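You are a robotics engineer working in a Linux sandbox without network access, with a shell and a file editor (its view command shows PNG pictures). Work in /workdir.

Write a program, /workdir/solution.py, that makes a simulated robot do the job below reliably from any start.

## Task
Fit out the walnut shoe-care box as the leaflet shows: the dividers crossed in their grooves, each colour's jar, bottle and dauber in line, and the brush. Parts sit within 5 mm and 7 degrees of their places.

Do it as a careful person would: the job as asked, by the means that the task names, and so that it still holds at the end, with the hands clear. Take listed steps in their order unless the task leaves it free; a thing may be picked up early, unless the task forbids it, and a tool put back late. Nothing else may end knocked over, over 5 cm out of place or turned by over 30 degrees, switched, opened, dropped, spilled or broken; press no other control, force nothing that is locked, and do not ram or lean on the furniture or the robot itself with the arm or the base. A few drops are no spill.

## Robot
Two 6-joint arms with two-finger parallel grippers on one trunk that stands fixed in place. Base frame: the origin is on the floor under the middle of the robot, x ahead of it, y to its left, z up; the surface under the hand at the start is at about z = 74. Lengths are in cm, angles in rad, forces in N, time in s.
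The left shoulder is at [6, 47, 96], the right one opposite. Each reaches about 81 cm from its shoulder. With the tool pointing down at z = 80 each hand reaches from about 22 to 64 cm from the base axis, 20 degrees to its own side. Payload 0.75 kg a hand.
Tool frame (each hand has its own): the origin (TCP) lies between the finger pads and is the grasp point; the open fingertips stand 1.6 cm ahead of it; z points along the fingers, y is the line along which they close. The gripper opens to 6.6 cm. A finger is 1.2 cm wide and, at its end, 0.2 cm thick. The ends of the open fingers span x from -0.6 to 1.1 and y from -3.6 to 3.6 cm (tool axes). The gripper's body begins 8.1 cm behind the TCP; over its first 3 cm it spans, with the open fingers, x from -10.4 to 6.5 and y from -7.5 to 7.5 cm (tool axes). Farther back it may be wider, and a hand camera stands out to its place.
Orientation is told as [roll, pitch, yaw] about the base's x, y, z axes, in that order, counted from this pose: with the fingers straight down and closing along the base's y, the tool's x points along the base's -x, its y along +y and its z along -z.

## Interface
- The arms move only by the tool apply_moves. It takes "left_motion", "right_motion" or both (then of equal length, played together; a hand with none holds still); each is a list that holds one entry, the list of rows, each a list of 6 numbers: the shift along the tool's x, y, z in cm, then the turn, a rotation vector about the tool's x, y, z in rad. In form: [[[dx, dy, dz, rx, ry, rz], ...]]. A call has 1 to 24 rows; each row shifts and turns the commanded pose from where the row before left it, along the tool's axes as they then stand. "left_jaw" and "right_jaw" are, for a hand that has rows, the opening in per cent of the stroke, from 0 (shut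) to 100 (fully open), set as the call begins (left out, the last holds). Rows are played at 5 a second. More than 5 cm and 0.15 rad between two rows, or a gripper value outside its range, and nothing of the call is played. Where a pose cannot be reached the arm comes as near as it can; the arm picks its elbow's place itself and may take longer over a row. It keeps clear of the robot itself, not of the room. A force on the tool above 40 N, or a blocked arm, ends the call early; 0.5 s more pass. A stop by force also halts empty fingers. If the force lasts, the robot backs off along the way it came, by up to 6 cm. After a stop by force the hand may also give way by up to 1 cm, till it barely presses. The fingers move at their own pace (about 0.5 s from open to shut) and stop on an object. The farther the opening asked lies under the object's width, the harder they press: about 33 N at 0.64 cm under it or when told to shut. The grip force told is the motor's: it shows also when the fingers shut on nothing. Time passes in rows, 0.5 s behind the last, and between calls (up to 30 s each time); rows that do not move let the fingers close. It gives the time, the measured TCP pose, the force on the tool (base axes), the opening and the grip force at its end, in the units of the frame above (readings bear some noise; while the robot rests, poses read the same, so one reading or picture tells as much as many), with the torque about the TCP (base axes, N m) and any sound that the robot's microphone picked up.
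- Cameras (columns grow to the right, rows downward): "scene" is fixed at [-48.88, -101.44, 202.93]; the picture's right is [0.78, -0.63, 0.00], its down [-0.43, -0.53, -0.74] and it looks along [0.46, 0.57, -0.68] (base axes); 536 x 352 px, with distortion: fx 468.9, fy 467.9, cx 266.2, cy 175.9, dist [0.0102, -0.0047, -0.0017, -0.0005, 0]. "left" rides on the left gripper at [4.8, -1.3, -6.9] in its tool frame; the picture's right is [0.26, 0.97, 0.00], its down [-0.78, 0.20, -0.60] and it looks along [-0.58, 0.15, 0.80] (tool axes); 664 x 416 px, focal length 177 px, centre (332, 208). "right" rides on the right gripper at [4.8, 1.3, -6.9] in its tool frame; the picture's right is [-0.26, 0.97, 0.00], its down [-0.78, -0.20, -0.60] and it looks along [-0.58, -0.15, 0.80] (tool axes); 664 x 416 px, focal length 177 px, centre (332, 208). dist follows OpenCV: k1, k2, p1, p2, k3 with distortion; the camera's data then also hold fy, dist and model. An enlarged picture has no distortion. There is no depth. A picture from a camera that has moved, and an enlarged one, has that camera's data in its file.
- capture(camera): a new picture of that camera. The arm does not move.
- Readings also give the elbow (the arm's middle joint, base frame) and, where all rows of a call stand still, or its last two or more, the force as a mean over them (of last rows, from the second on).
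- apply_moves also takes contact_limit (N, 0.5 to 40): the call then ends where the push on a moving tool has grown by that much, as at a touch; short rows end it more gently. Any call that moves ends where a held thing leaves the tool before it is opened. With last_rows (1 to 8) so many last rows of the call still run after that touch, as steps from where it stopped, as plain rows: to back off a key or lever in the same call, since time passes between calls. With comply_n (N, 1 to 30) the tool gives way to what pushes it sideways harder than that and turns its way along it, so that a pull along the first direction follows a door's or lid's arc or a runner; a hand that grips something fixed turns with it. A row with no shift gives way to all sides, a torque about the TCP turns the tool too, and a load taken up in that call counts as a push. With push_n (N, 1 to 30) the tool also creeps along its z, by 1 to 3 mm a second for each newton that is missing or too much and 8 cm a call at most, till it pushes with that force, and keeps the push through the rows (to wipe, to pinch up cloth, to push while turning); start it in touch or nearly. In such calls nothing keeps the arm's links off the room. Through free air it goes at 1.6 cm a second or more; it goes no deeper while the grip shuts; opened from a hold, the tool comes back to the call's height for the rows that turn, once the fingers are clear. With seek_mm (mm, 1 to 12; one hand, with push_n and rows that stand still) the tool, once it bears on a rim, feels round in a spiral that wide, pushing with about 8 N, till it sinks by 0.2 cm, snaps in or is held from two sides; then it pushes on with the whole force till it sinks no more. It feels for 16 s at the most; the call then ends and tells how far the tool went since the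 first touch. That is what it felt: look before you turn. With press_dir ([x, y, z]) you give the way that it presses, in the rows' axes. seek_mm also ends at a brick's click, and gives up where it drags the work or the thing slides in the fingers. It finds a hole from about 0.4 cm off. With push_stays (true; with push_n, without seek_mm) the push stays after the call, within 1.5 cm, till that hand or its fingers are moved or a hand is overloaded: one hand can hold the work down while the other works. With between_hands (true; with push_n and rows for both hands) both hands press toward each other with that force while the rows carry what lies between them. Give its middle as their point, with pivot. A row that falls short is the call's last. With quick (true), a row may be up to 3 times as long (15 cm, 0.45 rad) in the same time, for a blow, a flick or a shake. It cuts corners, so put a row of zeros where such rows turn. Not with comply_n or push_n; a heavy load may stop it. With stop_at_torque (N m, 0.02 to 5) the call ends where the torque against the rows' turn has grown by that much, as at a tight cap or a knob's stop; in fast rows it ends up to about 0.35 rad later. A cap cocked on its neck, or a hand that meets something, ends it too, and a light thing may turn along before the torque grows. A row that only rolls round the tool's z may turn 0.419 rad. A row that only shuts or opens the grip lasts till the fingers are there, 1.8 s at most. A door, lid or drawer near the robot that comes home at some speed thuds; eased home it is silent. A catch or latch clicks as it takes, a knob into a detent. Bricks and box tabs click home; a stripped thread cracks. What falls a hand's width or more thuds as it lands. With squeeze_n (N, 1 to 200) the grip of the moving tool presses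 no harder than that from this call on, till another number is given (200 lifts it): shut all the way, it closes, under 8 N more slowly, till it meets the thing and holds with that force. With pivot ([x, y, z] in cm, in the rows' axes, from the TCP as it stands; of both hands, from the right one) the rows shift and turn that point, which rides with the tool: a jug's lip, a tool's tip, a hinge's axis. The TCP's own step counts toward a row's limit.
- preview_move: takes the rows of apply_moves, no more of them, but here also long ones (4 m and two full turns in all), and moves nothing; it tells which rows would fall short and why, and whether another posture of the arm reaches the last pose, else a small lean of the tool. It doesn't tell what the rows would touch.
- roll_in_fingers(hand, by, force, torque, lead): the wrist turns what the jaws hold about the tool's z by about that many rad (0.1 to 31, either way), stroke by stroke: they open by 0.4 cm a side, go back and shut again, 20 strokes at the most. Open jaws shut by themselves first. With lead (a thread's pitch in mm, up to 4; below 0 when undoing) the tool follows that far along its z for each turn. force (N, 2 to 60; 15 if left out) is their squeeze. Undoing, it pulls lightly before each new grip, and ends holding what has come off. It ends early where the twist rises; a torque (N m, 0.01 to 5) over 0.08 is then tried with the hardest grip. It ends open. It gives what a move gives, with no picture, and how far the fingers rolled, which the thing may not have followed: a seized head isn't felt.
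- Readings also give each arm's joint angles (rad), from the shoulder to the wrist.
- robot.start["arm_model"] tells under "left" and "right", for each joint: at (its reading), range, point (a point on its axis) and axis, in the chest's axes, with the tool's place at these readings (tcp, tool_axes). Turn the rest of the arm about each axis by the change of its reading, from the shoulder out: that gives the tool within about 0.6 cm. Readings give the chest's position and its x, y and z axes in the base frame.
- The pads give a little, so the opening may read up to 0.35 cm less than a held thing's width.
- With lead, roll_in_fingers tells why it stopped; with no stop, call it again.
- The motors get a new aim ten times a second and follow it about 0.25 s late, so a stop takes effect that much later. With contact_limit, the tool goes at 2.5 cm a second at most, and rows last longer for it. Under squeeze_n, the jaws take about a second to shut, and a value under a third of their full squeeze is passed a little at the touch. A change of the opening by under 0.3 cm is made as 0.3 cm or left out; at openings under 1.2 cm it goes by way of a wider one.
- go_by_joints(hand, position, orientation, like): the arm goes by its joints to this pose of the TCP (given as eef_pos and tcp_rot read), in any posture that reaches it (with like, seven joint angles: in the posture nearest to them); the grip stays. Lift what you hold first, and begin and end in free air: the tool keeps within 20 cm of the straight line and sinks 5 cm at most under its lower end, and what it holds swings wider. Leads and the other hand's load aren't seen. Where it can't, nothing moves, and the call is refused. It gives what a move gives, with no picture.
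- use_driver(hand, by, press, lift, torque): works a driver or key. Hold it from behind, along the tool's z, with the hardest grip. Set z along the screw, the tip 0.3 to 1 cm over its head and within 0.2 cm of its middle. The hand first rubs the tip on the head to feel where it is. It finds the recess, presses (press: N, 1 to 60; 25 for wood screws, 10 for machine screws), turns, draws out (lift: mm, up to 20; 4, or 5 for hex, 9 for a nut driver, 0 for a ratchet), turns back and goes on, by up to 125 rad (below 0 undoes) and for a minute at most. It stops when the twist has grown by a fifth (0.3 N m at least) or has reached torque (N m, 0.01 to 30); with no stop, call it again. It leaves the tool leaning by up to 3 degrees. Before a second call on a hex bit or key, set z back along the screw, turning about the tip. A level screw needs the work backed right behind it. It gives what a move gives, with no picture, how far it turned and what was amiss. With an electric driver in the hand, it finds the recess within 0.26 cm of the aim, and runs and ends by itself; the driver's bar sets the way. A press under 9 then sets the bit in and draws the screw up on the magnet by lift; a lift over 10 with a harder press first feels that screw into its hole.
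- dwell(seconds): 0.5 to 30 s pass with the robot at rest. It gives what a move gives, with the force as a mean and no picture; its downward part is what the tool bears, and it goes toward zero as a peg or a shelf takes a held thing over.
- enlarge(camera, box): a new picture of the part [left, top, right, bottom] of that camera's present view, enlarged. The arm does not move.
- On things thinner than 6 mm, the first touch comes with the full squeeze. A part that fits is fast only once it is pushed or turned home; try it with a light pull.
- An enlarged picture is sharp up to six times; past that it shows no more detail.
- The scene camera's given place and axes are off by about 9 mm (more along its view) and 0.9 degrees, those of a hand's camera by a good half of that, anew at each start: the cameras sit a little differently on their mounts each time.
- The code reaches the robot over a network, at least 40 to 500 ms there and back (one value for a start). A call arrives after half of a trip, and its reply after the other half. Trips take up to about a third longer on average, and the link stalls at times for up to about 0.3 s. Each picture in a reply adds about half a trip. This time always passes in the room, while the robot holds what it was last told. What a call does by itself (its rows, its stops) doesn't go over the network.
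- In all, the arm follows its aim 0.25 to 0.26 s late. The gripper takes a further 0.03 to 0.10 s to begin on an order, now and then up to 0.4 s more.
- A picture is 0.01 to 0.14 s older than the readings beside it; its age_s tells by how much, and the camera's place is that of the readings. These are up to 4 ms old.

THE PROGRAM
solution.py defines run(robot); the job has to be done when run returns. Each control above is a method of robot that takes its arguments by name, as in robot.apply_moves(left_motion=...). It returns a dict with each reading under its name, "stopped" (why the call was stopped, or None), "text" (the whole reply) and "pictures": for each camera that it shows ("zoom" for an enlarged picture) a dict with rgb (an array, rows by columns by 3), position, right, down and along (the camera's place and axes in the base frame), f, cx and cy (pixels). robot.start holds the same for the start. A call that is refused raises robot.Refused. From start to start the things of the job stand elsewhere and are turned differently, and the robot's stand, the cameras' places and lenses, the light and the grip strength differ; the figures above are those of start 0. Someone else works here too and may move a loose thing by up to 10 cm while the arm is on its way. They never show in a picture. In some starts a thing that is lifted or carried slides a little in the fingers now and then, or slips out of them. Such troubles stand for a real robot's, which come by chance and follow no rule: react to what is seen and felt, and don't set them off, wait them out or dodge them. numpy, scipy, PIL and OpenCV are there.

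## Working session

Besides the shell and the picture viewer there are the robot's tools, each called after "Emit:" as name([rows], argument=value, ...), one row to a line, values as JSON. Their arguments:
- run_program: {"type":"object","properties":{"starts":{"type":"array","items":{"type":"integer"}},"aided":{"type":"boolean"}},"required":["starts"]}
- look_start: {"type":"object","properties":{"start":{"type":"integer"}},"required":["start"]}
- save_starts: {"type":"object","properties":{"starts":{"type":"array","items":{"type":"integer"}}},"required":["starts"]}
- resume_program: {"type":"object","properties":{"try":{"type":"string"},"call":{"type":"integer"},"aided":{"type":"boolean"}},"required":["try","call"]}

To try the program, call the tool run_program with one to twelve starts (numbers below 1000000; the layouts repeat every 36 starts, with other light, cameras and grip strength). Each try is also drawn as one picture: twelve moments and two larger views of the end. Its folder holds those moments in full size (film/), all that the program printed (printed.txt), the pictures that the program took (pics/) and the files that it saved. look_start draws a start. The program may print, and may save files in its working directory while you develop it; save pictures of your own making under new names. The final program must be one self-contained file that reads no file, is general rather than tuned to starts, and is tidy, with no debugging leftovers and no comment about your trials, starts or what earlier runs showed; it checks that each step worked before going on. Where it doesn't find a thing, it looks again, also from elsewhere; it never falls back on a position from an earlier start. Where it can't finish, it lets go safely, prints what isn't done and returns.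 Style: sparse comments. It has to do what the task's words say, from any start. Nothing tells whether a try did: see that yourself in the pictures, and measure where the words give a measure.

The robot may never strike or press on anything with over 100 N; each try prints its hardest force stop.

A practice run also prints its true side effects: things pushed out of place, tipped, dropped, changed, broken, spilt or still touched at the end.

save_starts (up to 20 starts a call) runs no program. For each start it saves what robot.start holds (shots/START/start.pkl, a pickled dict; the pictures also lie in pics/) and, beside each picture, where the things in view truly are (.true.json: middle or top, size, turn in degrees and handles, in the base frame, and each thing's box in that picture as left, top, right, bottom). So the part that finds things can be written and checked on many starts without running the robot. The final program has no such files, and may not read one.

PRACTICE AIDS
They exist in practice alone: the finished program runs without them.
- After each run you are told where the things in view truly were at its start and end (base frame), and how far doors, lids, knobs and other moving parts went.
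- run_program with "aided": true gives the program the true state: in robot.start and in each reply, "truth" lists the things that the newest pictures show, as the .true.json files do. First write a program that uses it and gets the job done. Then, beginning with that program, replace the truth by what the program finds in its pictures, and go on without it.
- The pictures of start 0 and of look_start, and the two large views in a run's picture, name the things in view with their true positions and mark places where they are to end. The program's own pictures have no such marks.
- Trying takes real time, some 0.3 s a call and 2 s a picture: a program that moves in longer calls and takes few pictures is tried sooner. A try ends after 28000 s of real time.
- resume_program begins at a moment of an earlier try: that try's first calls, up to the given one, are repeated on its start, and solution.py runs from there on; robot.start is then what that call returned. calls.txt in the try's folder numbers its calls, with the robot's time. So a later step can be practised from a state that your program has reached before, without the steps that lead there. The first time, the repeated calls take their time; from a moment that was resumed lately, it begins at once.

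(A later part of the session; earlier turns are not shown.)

```bash
cd /workdir && cat src/d_arm.py src/e_world.py
```

```text
# ---------------------------------------------------------------- arms

JOINTS = [0, 1, 3, 4, 5, 6]
LINK_TO_TOOL = np.array([[0.0, 0, 1], [0, 1, 0], [-1, 0, 0]])
STRAIGHTEST = 0.25
OPEN = 6.6


def spin(axis, angle):
    R = np.zeros(np.shape(angle) + (3, 3))
    i, j = (axis + 1) % 3, (axis + 2) % 3
    R[..., axis, axis] = 1
    R[..., i, i] = R[..., j, j] = np.cos(angle)
    R[..., j, i] = np.sin(angle)
    R[..., i, j] = -np.sin(angle)
    return R


class Linkage:
    """Closed-form kinematics in the angles waist, shoulder, elbow bend, forearm roll, wrist pitch, roll."""

    def __init__(self, model, chest):
        points = carry(chest, np.array(model["point"])[JOINTS])
        tool = chest @ pose(model["tcp"], Rotation.from_matrix(np.array(model["tool_axes"]).T).as_matrix())
        self.shoulder = points[1]
        self.upper, self.fore = np.linalg.norm(points[2] - points[1]), np.linalg.norm(points[4] - points[2])
        self.hand = np.linalg.norm(tool[:3, 3] - points[4])
        c, _ = self.solve(tool)
        fore = spin(2, c[0]) @ spin(1, c[1] + c[2])
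        axes = [UP, fore[:, 1], fore[:, 1], fore[:, 0], (fore @ spin(0, c[3]))[:, 1], tool[:3, 2]]
        self.sign = np.sign((np.array(model["axis"])[JOINTS] @ chest[:3, :3].T * axes).sum(1))
        self.zero = c - self.sign * np.array(model["at"])[JOINTS]
        self.low, self.high = np.sort(np.array(model["range"])[JOINTS].T * self.sign + self.zero, axis=0)

    def forward(self, c):
        c = np.asarray(c, float)
        upper = spin(2, c[..., 0]) @ spin(1, c[..., 1])
        fore = upper @ spin(1, c[..., 2])
        hand = fore @ spin(0, c[..., 3]) @ spin(1, c[..., 4]) @ spin(0, c[..., 5])
        T = np.zeros(c.shape[:-1] + (4, 4))
        T[..., :3, :3], T[..., 3, 3] = hand @ LINK_TO_TOOL, 1
        T[..., :3, 3] = self.shoulder + self.upper * upper[..., 0] + self.fore * fore[..., 0] + self.hand * hand[..., 0]
        return T

    def solve(self, T):
        """The angles for a pose, and by how much the arm falls short of it."""
        w = T[..., :3, 3] - self.hand * T[..., :3, 2] - self.shoulder
        radius, reach = np.hypot(w[..., 0], w[..., 1]), np.linalg.norm(w, axis=-1)
        a, b = self.upper, self.fore
        bend = np.arccos(np.clip((reach ** 2 - a * a - b * b) / (2 * a * b), -1, math.cos(STRAIGHTEST)))
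        short = np.maximum(reach - np.sqrt(a * a + b * b + 2 * a * b * np.cos(bend)), 0)
        waist = np.arctan2(w[..., 1], w[..., 0])
        lift = -np.arctan2(w[..., 2], radius) - np.arctan2(b * np.sin(bend), a + b * np.cos(bend))
        M = np.swapaxes(spin(2, waist) @ spin(1, lift + bend), -1, -2) @ T[..., :3, :3] @ LINK_TO_TOOL.T
        return np.stack([waist, lift, bend, np.arctan2(M[..., 1, 0], -M[..., 2, 0]),
                         np.arccos(np.clip(M[..., 0, 0], -1, 1)), np.arctan2(M[..., 0, 1], M[..., 0, 2])], -1), short


def picture_pose(picture):
    axes = np.array([picture["right"], picture["down"], picture["along"]]).T
    return pose(picture["position"], Rotation.from_matrix(axes).as_matrix())


class Mishap(Exception):
    """A step didn't work as planned."""


class Stopped(Mishap):
    """A move ended early."""


class BoxMoved(Mishap):
    """A picture doesn't show the box where it should."""


class Arm:
    """One arm: its calibration, and moves that allow for the friction in its joints."""

    def __init__(self, robot, hand):
        self.robot, self.hand = robot, hand
        start = robot.start
        self.links = Linkage(start["arm_model"][hand], pose(start["chest position"], np.array(start["chest axes"]).T))
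        self.side = np.sign(self.links.shoulder[1])
        self.error = np.zeros(12)  # joint offsets, the fingers' shift, the camera's turn
        self.band = np.array([1.4, 23, 5, 1.5, 4, 2]) / 1000  # half of what each joint's friction swallows
        self.lessons = 0
        self.cast = np.ones(3)
        self.level = 150.0
        self.jaw, self.held, self.grips = OPEN, None, None
        self.note(start)
        self.command = self.links.forward(self.now + self.lead(self.now, np.zeros(6)))
        self.mount = self.given_mount = inv(self.reading) @ picture_pose(start["pictures"][hand])

    def note(self, reply):
        self.reply = reply
        R = Rotation.from_euler("xyz", reply[self.hand + "_tcp_rot"]).as_matrix() @ DOWN_TOOL
        self.reading = pose(reply[self.hand + "_eef_pos"], R)
        self.opening = reply[self.hand + "_opening"]

    def capture(self):
        """A picture, with the angles and the opening. The arm creeps on after a move, so its pose is read anew."""
        picture = self.robot.capture(camera=self.hand)["pictures"][self.hand]
        self.reading = picture_pose(picture) @ inv(self.given_mount)
        return picture, self.now, self.opening

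    def true_pose(self, c, error=None):
        error = self.error if error is None else error
        return self.links.forward(c + error[:6]) @ pose(error[6:9])

    def camera(self, c, error=None):
        error = self.error if error is None else error
        return self.true_pose(c, error) @ about((PAD, 0, TIP), error[9:]) @ self.mount

    def angles(self, T):
        c, short = self.links.solve(T @ pose(-self.error[6:9]))
        return c - self.error[:6], short

    @property
    def now(self):
        return self.links.solve(self.reading)[0]

    @property
    def tool(self):
        return self.true_pose(self.now)

    @property
    def load(self):
        """The pose of the held part."""
        return self.tool @ inv(self.held[1])

    @property
    def balls(self):
        """The gripper and what it holds, in the tool's frame."""
        balls = gripper_balls(self.side, max(self.opening, self.jaw))
        if self.held:
            part, grasp = self.held
            balls = np.vstack([balls, np.c_[carry(inv(grasp), part.kind.balls[:, :3]), part.kind.balls[:, 3]]])
        return balls

    def strain(self, T):
        """How awkward poses are for this arm; infinite where it can't take them."""
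        c, short = self.angles(T)
        margin = np.minimum(c - self.links.low, self.links.high - c).min(-1)
        bend, pitch = c[..., 2], c[..., 4]
        fair = (short < 1e-6) & (margin > 0.01) & (bend > STRAIGHTEST + 0.02) & (pitch > 0.17) & (np.abs(c[..., 3]) < 2.1)
        cost = 8 * np.maximum(0.95 - bend, 0) ** 2 + 6 * np.maximum(0.7 - pitch, 0) ** 2 + np.maximum(bend - 2, 0) ** 2
        cost += 0.3 * c[..., 3] ** 2 + 0.04 * c[..., 5] ** 2
        cost += 150 * np.maximum(0.055 - margin, 0) + 50 * np.maximum(0.38 - bend, 0) + 50 * np.maximum(0.32 - pitch, 0)
        return np.where(fair, cost, np.inf)

    def lead(self, c, way):
        """How far the command has to run ahead. The shoulder's friction in lifting grows with the arm's reach."""
        reach = self.links.upper * math.cos(c[1]) + self.links.fore * math.cos(c[1] + c[2])
        lead = way * self.band
        lead[1] = (way[1] - 1) * self.band[1] * max(0.3, (reach - 12) / 42)
        return lead

    def learn(self, miss, way):
        """The commanded pose can't be read: what a free move missed by corrects its estimate, and that of the friction."""
        miss = np.clip(miss, -0.02, 0.02) * (way != 0)
        gain = np.maximum((0.3, 0.5, 0.35, 0.2, 0.2, 0.2), 0.6 / (1 + 0.3 * self.lessons))
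        rate = np.full(6, 0.05)
        gain[1], rate[1] = (gain[1], 0) if way[1] > 0 else (0.08, 0.2)
        self.command = self.links.forward(self.links.solve(self.command)[0] - gain * miss)
        self.band = np.clip(self.band + rate * way * miss, 0, (0.005, 0.04, 0.012, 0.006, 0.008, 0.006))
        self.lessons += 1

    def play(self, poses, **options):
        """Sends commanded poses, one a row."""
        for first in range(0, len(poses), 24):
            rows, before = [], self.command
            for T in poses[first:first + 24]:
                step = inv(before) @ T
                rows.append(np.r_[step[:3, 3], turn_of(step[:3, :3])].tolist())
                before = T
            orders = {self.hand + "_motion": [rows], self.hand + "_jaw": float(np.clip(self.jaw / OPEN * 100, 0, 100))}
            self.note(self.robot.apply_moves(**orders, **options))
            self.command = before
            if self.reply["stopped"]:
                self.command, self.lessons = self.reading, 0
                raise Stopped(self.reply["stopped"])
            if self.held and self.opening < self.grips.width - 0.45:
                raise Stopped("the part has left the fingers")

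    def drive(self, commands):
        """Sends commanded angles, one set a row, with rows between where a step is too long."""
        poses, before = [], self.command
        for T in self.links.forward(commands):
            d = gap(before, T)
            parts = math.ceil(max(np.linalg.norm(d[:3]) / 4.8, np.linalg.norm(d[3:]) / 0.145, 1e-9))
            poses += [between(before, T, (k + 1) / parts) for k in range(parts)]
            before = T
        self.play(poses)

    def track(self, rows):
        """Moves through angles, one set a row, and gives the way that each joint turned last."""
        commands, anchor, way = [], rows[0], np.zeros(6)
        for c in rows[1:]:
            turned = np.abs(c - anchor) > 0.001
            way, anchor = np.where(turned, np.sign(c - anchor), way), np.where(turned, c, anchor)
            commands.append(c + self.lead(c, way))
        self.drive(commands + commands[-1:])
        return way

    def follow(self, path, pace=4.0, free=True):
        path = np.vstack([self.now, path])
        steps = np.diff(path, axis=0)
        lengths = np.maximum(np.linalg.norm(np.diff(self.links.forward(path)[:, :3, 3], axis=0), axis=1),
                             np.maximum(28 * np.linalg.norm(steps, axis=1), 1e-6))
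        along, marks = np.r_[0, np.cumsum(lengths)], [0.0]
        while marks[-1] < along[-1]:
            marks.append(marks[-1] + min(pace, 0.3 * pace + 0.7 * marks[-1], 0.15 * pace + 0.45 * (along[-1] - marks[-1])))
        way = self.track(np.array([np.interp(marks, along, joint) for joint in path.T]).T)
        if free and self.reply[self.hand + "_ft_force"][2] < 10:
            self.learn(path[-1] - self.now, way)

    def nimble(self, c, point):
        """Angles that shift a point of the tool by 1 cm in x and in y, or turn it about the vertical, by waist and wrist alone."""
        here = self.true_pose(c) @ pose(point)
        slopes = np.array([gap(here, self.true_pose(c + 1e-4 * e) @ pose(point)) for e in np.eye(6)]).T / 1e-4
        weights = np.array([1, 1, 0.1, 1, 1, 8])[:, None]
        light = slopes * weights * (1, 0, 0, 1, 1, 1)
        return (np.linalg.solve(light.T @ light + 0.3 * np.eye(6), light.T) * weights.T)[:, [0, 1, 5]]

    def glide(self, T, pace=2.0, free=True):
        """Moves the tool along a straight line to a true pose."""
        here = self.tool
        count = 1 + int(np.linalg.norm(T[:3, 3] - here[:3, 3]) / 1.5)
        self.follow(self.angles(np.array([between(here, T, (k + 1) / count) for k in range(count)]))[0], pace, free)

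    def settle(self, T, point, across=0.1, tries=3):
        """Trims the level place of a point of the tool, and its heading, without turning the heavy joints back."""
        for _ in range(tries):
            d = gap(self.tool @ pose(point), T @ pose(point))
            if math.hypot(d[0], d[1]) < across and abs(d[5]) < 0.008:
                return
            self.follow([self.now + self.nimble(self.now, point) @ d[[0, 1, 5]]])

    def height(self, T, point):
        return (carry(self.tool, point) - carry(T, point))[2]

    def descend(self, T, point, across=0.1):
        """Comes down to a pose in two steps, so that the friction is known for the last."""
        for _ in range(2):
            for rest in (0.45, 0.05, 0.0):
                if self.height(T, point) > rest + 0.15:
                    self.glide(shifted(T, rest * UP), 1.0)
            self.settle(T, point, across)
            if self.height(T, point) > -0.25:
                return
            self.glide(shifted(T, 1.0 * UP), 1.0)
        self.glide(T, 1.0)

    def grip(self, width):
        self.jaw = width
        self.play([self.command] * 2)


# ---------------------------------------------------------------- what is where

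CONTACT = np.array([PAD, 0, 0.9])
HALF_TURN = planar(0, 0, 0, np.pi)


def ring(radius, z, n=6):
    return [(radius * math.cos(a), radius * math.sin(a), z) for a in np.arange(n) * 2 * np.pi / n]


def grid(*axes):
    return list(itertools.product(*axes))


def stand(*sizes):
    s = Shape()
    s.blocks = [((-x / 2, -y / 2, 0), (x / 2, y / 2, z)) for x, y, z in sizes]
    return s


class Rest:
    """A way to lie, with its middle over the origin, and by how much its tilt is unsure."""

    def __init__(self, kind, roll, pitch, height):
        R = turn([0, pitch, 0]) @ turn([roll, 0, 0])
        upright = roll == pitch == 0
        lowest = ((kind.balls[:, :3] - kind.middle) @ R[2] - kind.balls[:, 3]).min()
        self.T = pose((0, 0, height - lowest), R) @ pose(-kind.middle)
        self.probes = kind.probes if upright else kind.bulk
        self.boxed = height >= FLOOR
        self.tilt = 0.15 if (roll + abs(pitch)) % (np.pi / 2) or height == RIM else 0.0 if upright else 0.04
        self.yaws = [0] if upright and kind.round else np.arange(0, np.pi * (2 - upright), (0.8 if upright else 1.4) / kind.size.max())


class Grips:
    """Grasps that close on one width, as tool poses in the part's frame, and how awkward each is.

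    A way is x and z of the spot, the tool's cant about x, its lean, and how far its tips pass the spot."""

    def __init__(self, shape, width, ways, steepest=np.pi, slack=1.7):
        ways = np.array(ways)
        poses = np.array([pose((x, 0, z), turn([cant, 0, 0])) @ tool_pose((0, 0, 0), 0, lean) @ pose((-PAD, 0, past - TIP))
                          for x, z, cant, lean, past in ways])
        balls = np.vstack([gripper_balls(side, width) for side in (1, -1)])
        clear = (shape.distance(carry(poses, balls[:, :3])) - 1.25 * balls[:, 3])[:, balls[:, 3] > 0.4].min(1) > -0.2
        x, _, cant, lean, _ = ways[clear].T
        skew = np.abs(np.sin(2 * cant))
        self.width, self.gape, self.poses, self.slant = width, min(OPEN, width + slack), poses[clear], 0.25 + skew.max() / 2
        self.awkward = 0.04 * x * x + 0.5 * (lean < -0.1) + 3 * (lean > steepest) + 3 * (skew > 0.1) + 2 * skew


class Kind:
    """A sort of part. Probes are (material, weight, points): inside it, or with a weight below 0 beside it.

    The probes fit a part that stands, the bulk fits it any way up. The grips seat it; the spare ones only pass it on."""

    def __init__(self, name, shape, probes, bulk, size, grips, spare, base=0.0, rack=None, sure=1.3):
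        self.name, self.shape, self.probes, self.bulk, self.size = name, shape, probes, bulk, np.array(size)
        self.grips, self.spare, self.rack, self.sure = Grips(shape, *grips), Grips(shape, *spare), rack, sure
        self.round, self.flat = size[0] == size[1], size[1] < 1
        self.middle = np.array([0, 0, size[2] / 2])
        r = size[1] / 2
        self.balls = np.array([(x, 0, z, r) for x in np.linspace(r - size[0] / 2, size[0] / 2 - r, 1 if self.round else 9)
                               for z in np.linspace(r, size[2] - r, 4 if self.round else 2)])
        self.turns = np.array([planar(0, 0, 0, a) for a in np.arange(0, 2 * np.pi, np.pi / (12 if self.round else 1))])
        tilts = grid([0], (0, 0.5, 1.0, np.pi / 2)) if self.round else grid((0, 0.75, np.pi / 2), (0, -3 / size[0], 3 / size[0]))
        self.rests = [Rest(self, 0, 0, base)] + [Rest(self, roll, pitch, height) for roll, pitch in tilts for height in (0, FLOOR, RIM)]


LEANS = np.radians(np.r_[-64:-40:4, -40:40:8, 40:65:4])
SIDELONG = np.radians([-120, -105, -90, -75, -60, 60, 75, 90, 105, 120])
ACROSS = grid((-np.pi / 2, np.pi / 2), np.radians(np.arange(-40, 41, 10)))
BOX, GRIPPER = box_shape(), gripper_shape()
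BOX_PROBES = [("felt", 0.3, grid((-3.5, -1, 1.5), (-5, 0, 5, 10), [1]) + grid((-4, 0, 4), [-11.9], [1])),
              ("walnut", 0.7, grid((-7.1, 5.2, 7.1), np.arange(-8, 15, 3.1), [4]) + grid((-5, -1, 3), (-14.6, -9, 14.6), [4])),
              ("walnut", -0.3, grid((-9.5, 9.5), (-10, 0, 10), [4.5]) + grid((-4, 4), (-17, 17), [4.5]))]


def divider(long):
    half = 11.65 if long else 5.85
    xs = [x for x in np.arange(0.7 - half, half - 0.5, (half - 0.7) / (7 if long else 4)) if not long or abs((x + 2.9) % 5.8 - 2.9) > 0.6]
    ends = (-half - 1, half + 1)
    probes = [("pine top", 1, grid(xs, [0], [3.4])), ("pine top", -0.8, grid(xs, (-0.9, 0.9), [3.4])), ("pine top", -0.2, grid(ends, [0], [3.4]))]
    bulk = [("pine", 1, grid(xs, [0], (0.7, 2.7))), ("pine", -0.6, grid(xs, [0], (-0.9, 4.3))), ("pine", -0.3, grid(ends, [0], (0.7, 2.7)))]
    grips = 0.6, grid((-8.7, -2.9, 2.9, 8.7) if long else (-2.9, 2.9), [2.75], [0], LEANS, [0.7])
    spots = (-9.8, -3.5, 3.5, 9.8) if long else (-4.8, -3.5, 3.5, 4.8)
    spare = 3.4, [(x, 1.7, cant, lean, 0.2 - abs(math.tan(lean)) / 2) for x in spots for cant, lean in ACROSS], np.pi, 1.0
    return Kind("long divider" if long else "short divider", divider_shape(long), probes, bulk, (2 * half, 0.6, 3.4), grips, spare,
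                0.8, stand((1.16 * half + 2, 2.0, 2.0), (1.16 * half + 2.7, 4.9, 0.8)), 1.2)


def jar(c):
    probes = [(c + " top", 0.7, ring(1.5, 5.3) + ring(0.6, 5.3, 3)), (c + " top", -0.7, ring(3, 5.3)), (c, 0.3, ring(1.2, 3.8))]
    bulk = [(c, 0.8, ring(1.3, 3.8) + ring(1.3, 4.8)), (c, 0.2, ring(1.3, 0.5)), (c, -0.7, ring(3.3, 4.6) + ring(1, 6.7))]
    grips, spare = (4.1, grid([0], [4.75], [0], LEANS, [0.7])), (4.6, grid([0], [1.3], [0], SIDELONG, [0.7]))
    return Kind(c + " jar", jar_shape(c), probes, bulk, (4.6, 4.6, 5.3), grips, spare)


def bottle(c):
    probes = [("white top", 0.6, ring(0.7, 8.4)), ("white top", -0.6, ring(1.9, 8.4)), (c, 0.6, ring(1.8, 4.8)), (c, -0.3, ring(3.8, 4))]
    bulk = [("white", 0.4, ring(0.5, 7.7)), ("white", -0.3, ring(2.1, 7.7)), (c, 0.7, ring(1.2, 5.0) + ring(1.2, 0.5, 3)), (c, -0.4, ring(3.5, 5))]
    grips, spare = (2.3, grid([0], [7.45], [0], LEANS, [0.7])), (4.5, grid([0], [3.0], [0], SIDELONG, [0.7]))
    return Kind(c + " bottle", bottle_shape(c), probes, bulk, (4.5, 4.5, 8.4), grips, spare, sure=1.25)


def dauber(c):
    m, band = c.replace("black", "dark"), ("brass", 0.3, [(0, 0, 7.7)])
    probes = [(m, 0.7, ring(0.6, 9.6)), (m, 0.4, grid([0], [0], (4.4, 5.2, 6, 6.8))), band, (m, -1, ring(1.7, 5.2) + ring(2, 9.6))]
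    bulk = [(m, 0.4, ring(0.5, 9.3)), (m, 0.5, grid([0], [0], np.arange(1, 7))), band, (m, -1, ring(1.6, 2) + ring(1.6, 5) + ring(2.1, 9.3))]
    grips, spare = (2.1, grid([0], [9.3], [0], LEANS, [0.7]), 0.66), (1.1, grid([0], (2.2, 5.4), [0], SIDELONG, [0.5]))
    return Kind(c + " dauber", dauber_shape(c), probes, bulk, (2.2, 2.2, 10.4), grips, spare, 0.6, stand((4.2, 4.2, 3.0)), 1.1)


def brush():
    xs = np.linspace(-5.2, 5.2, 6)
    beside = grid((-4, 0, 4), (-2.9, 2.9), [4.8]) + grid((-7.4, 7.4), (-0.8, 0.8), [4.8])
    probes = [("beech top", 1, grid(xs, (-1, 1), [4.8])), ("beech top", -0.8, beside)]
    bulk = [("beech", 0.7, grid(xs, (-1, 1), [4.1])), ("black", 0.3, grid(xs, [0], [1.4])), ("beech", -0.6, beside + grid(xs, [0], [6.2]))]
    spots = -2.5, 0, 2.5
    grips = 4.0, grid(spots, [4.25], [0], LEANS, [0.7]) + grid(spots, [3.95], (-0.55, -0.35, 0.35, 0.55), LEANS, [0.7])
    spare = 5.0, [(x, 2.5, cant, lean, 0.7) for x in (-3, 3) for cant, lean in ACROSS]
    return Kind("brush", brush_shape(), probes, bulk, (12.8, 4.0, 5.0), grips, spare)


LONG, SHORT, BRUSH = divider(True), divider(False), brush()
JARS, BOTTLES, DAUBERS = ([make(c) for c in COLOURS] for make in (jar, bottle, dauber))


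class Shot(View):
    """A hand camera's picture; its pose follows the arm's calibration."""

    def __init__(self, arm, picture, angles, opening):
        covers = [finger_hull(side, opening) for side in (1, -1)]
        super().__init__(picture, arm.mount, 1, covers)
        colour = table_colour(self.rgb / np.float32(arm.cast), self.free, 0.07)
        if colour is not None:
            arm.level = 0.3 * arm.level + 0.7 * colour.mean()
        self.rgb *= np.float32(TABLE_COLOUR.mean() / (arm.level * arm.cast))
        self.arm, self.angles = arm, angles
        self.refresh()

    def refresh(self):
        self.camera, self.tool = self.arm.camera(self.angles), self.arm.true_pose(self.angles)


def learn_camera(arm, takes):
    """Finds the camera's colour cast, and its place beside the fingers, from (picture, angles, opening)."""
    mount = arm.mount
    views = [View(p, mount, 1, [finger_hull(side, opening) for side in (1, -1)]) for p, _, opening in takes]
    colours = [c for c in (table_colour(v.rgb, v.free, 0.3) for v in views) if c is not None] or [TABLE_COLOUR]
    arm.cast = np.median([c / c.mean() for c in colours], 0) * TABLE_COLOUR.mean() / TABLE_COLOUR
    arm.level = np.median([c.mean() for c in colours])
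    gain = TABLE_COLOUR.mean() / (arm.level * arm.cast)
    sights = [(View(p, mount, gain), finger_shape(side, opening), np.eye(4)) for p, _, opening in takes[:5] for side in (1, -1)]
    found = max((fit(sights, loose((0, 0, 0), (0.4, 0.4, 0.8), 0, mount[:3, :3])) for _ in range(2)), key=lambda f: f.score)
    arm.mount = inv(found.motion) @ mount if found.score > 0.4 else mount


class Calibration:
    """A Kalman filter over both arms' errors and the box's place, fed by every picture of the box."""

    ARM = [0.02, 0.012, 0.012, 0.04, 0.03, 0.04, 0.08, 0.08, 0.1, 0.009, 0.009, 0.009]
    JITTER = np.array([0.5, 0.6, 0.8, 2.0, 2.0, 1.5]) / 1000

    def __init__(self, arms):
        self.arms = arms
        self.place = np.zeros(3)
        self.covariance = np.diag(np.r_[self.ARM, self.ARM, 1, 1, 1] ** 2)

    @property
    def box(self):
        return planar(self.place[0], self.place[1], TABLE, self.place[2])

    def put_box(self, T, shift=1.2, yaw=0.06):
        self.place = np.array([T[0, 3], T[1, 3], heading(T[:3, 0])])
        self.covariance[24:] = self.covariance[:, 24:] = 0
        self.unsettle(shift, yaw)

    def unsettle(self, shift, yaw):
        self.covariance[24:, 24:] += np.diag([shift, shift, yaw]) ** 2

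    def expect(self, shot):
        """How the box seems to move in a shot with each unknown, and with the joints' play."""
        shot.refresh()
        centre, first = shot.tool[:3, 3], 12 * self.arms.index(shot.arm)
        slopes = np.zeros((6, 27))
        for k in range(12):
            D = shot.camera @ inv(shot.arm.camera(shot.angles, shot.arm.error + 1e-4 * np.eye(12)[k]))
            slopes[:, first + k] = np.r_[carry(D, centre) - centre, turn_of(D[:3, :3])] / 1e-4
        slopes[0, 24] = slopes[1, 25] = 1
        slopes[:, 26] = np.r_[np.cross(UP, centre - self.box[:3, 3]), UP]
        play = slopes[:, first:first + 6] * self.JITTER
        return centre, slopes, play @ play.T + np.diag([0.03] * 3 + [0.0015] * 3) ** 2

    def freedom(self, shot):
        centre, slopes, noise = self.expect(shot)
        return Freedom(centre, np.linalg.cholesky(slopes @ self.covariance @ slopes.T + 4 * noise))

    def update(self, shot, freedom, found):
        centre, slopes, noise = self.expect(shot)
        seen = np.r_[carry(found.motion, centre) - centre, turn_of(found.motion[:3, :3])]
        evidence = np.linalg.inv(found.information - 0.999 * np.eye(6))
        S = slopes @ self.covariance @ slopes.T + noise + 6 * freedom.basis @ evidence @ freedom.basis.T
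        S = S * max(1, seen @ np.linalg.solve(S, seen) / 16)
        gain = self.covariance @ slopes.T @ np.linalg.inv(S)
        change = gain @ seen
        self.covariance = self.covariance - gain @ S @ gain.T
        for k, arm in enumerate(self.arms):
            arm.error = arm.error + change[12 * k:12 * k + 12]
        self.place = self.place + change[24:]
        shot.refresh()


class Chart:
    """Several views, laid over level planes, in which parts are sought by their probes."""

    def __init__(self, views, low=(18, -62), high=(86, 62), cell=0.3):
        self.views, self.cell = views, cell
        xs, ys = (np.arange(a, b, cell) for a, b in zip(low, high))
        self.floor = np.stack(np.meshgrid(xs, ys, [TABLE], indexing="ij"), -1)[:, :, 0].astype(np.float32)
        self.steep, self.maps = [], {}
        for view in views:
            v, u = np.indices(view.free.shape, np.float32)
            ray = np.stack([(u - view.centre[0]) / view.f, (v - view.centre[1]) / view.f, np.ones_like(u)], -1)
            self.steep.append(np.uint8(view.free * np.maximum(unit(ray) @ -view.camera[2, :3], 0) ** 3))

    def lay(self, view, image, z):
        """A view's image, laid over the level z."""
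        plane = np.array([(0, self.cell, 0), (self.cell, 0, 0), self.floor[0, 0] + z * UP - view.eye]).T
        lens = np.array([(view.f, 0, view.centre[0]), (0, view.f, view.centre[1]), (0, 0, 1)])
        flags = cv2.INTER_LINEAR | cv2.WARP_INVERSE_MAP
        return cv2.warpPerspective(image, lens @ view.camera[:3, :3].T @ plane, self.floor.shape[1::-1], flags=flags) / np.float32(255)

    def layers(self, material, z):
        """From each view, the material's likeness over the level z, and the weight that it has there."""
        for view, steep in zip(self.views, self.steep):
            over = view.eye[2] - TABLE - z
            if over > 2:
                yield self.lay(view, view.likeness(material), z), self.lay(view, steep, z) * np.float32(900 / over ** 2)

    def map(self, material, z):
        z = round(z * 2.5) / 2.5
        if (material, z) not in self.maps:
            total, weights = np.zeros(self.floor.shape[:2], np.float32), 0.03
            for likeness, weight in self.layers(material, z):
                total, weights = total + likeness * weight, weights + weight
            self.maps[material, z] = total / weights
        return self.maps[material, z]

    def peaks(self, probes, rest, yaws, count, allowed=True):
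        """The likeliest poses of a thing that rests as given, turned by any of the yaws."""
        best, which = np.full(self.floor.shape[:2], -9, np.float32), np.zeros(self.floor.shape[:2])
        rows, cols = best.shape
        for yaw in yaws:
            score = np.zeros_like(best)
            for material, weight, points in probes:
                for x, y, z in carry(planar(0, 0, 0, yaw) @ rest, points):
                    i, j = round(x / self.cell), round(y / self.cell)
                    if z > 0 and abs(i) < rows and abs(j) < cols:
                        part = self.map(material, z)[max(i, 0):rows + min(i, 0), max(j, 0):cols + min(j, 0)]
                        score[max(-i, 0):rows + min(-i, 0), max(-j, 0):cols + min(-j, 0)] += np.float32(weight / len(points)) * part
            which[score > best] = yaw
            best = np.maximum(best, score)
        best = np.where(allowed, best, np.float32(-9))
        cv2.rectangle(best, (0, 0), (cols - 1, rows - 1), -9, int(6 / self.cell))
        found = []
        for _ in range(count):
            i, j = np.unravel_index(best.argmax(), best.shape)
            found.append((float(best[i, j]), planar(*self.floor[i, j], which[i, j]) @ rest))
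            cv2.circle(best, (int(j), int(i)), int(2 / self.cell), -9, -1)
        return found


class Ground:
    """The bare table, and how high the unknown things on it can be: no view passes through them."""

    def __init__(self, chart, box):
        self.floor, self.cell, self.front = chart.floor, chart.cell, None
        self.bare = cv2.distanceTransform((chart.map("table", 0) > 0.6).astype(np.uint8), cv2.DIST_L2, 3) * self.cell
        self.relief, solid = np.zeros(self.bare.shape, np.float32), self.floor[..., 0] > box[0, 3] - 18
        for z in np.arange(0, 13, 1.6):
            solid &= sum((weight > 0.1) * likeness ** 2 for likeness, weight in chart.layers("table", z)) < 0.7
            self.relief[solid] = z + 1.6
        self.relief = cv2.morphologyEx(self.relief, cv2.MORPH_OPEN, np.ones((9, 9)))
        leaflet = (self.floor[..., 0] - box[0, 3] - 19) / 0.55
        self.relief = np.clip(np.maximum(self.relief, leaflet), 0, 28).astype(np.float32)

    def explain(self, things):
        self.front = min(T[0, 3] for _, T in things)
        for shape, T in things:
            X = carry(inv(T), self.floor)
            beyond = (np.abs(X - shape.centre)[..., :2] - shape.extent[:2]).max(-1)
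            self.relief[beyond < 2.5] = 0
            self.bare = np.minimum(self.bare, beyond - 1)
        self.relief = cv2.dilate(self.relief, np.ones((7, 7)))

    def cells(self, X):
        return tuple(np.clip(np.rint((X[:, :2] - self.floor[0, 0, :2]) / self.cell), 0, np.array(self.bare.shape) - 1).astype(int).T)

    def bears(self, poses, balls):
        """Tells for each pose whether bare table lies under the balls, no nearer to its edge than the parts stood."""
        X = carry(poses, balls[:, :3])
        bare = self.bare[self.cells(X.reshape(-1, 3))].reshape(len(poses), -1)
        return ((bare > 0.7 * balls[:, 3]) & (X[..., 0] > self.front - 1)).all(1)

    def height(self, X):
        return self.relief[self.cells(X)]
```

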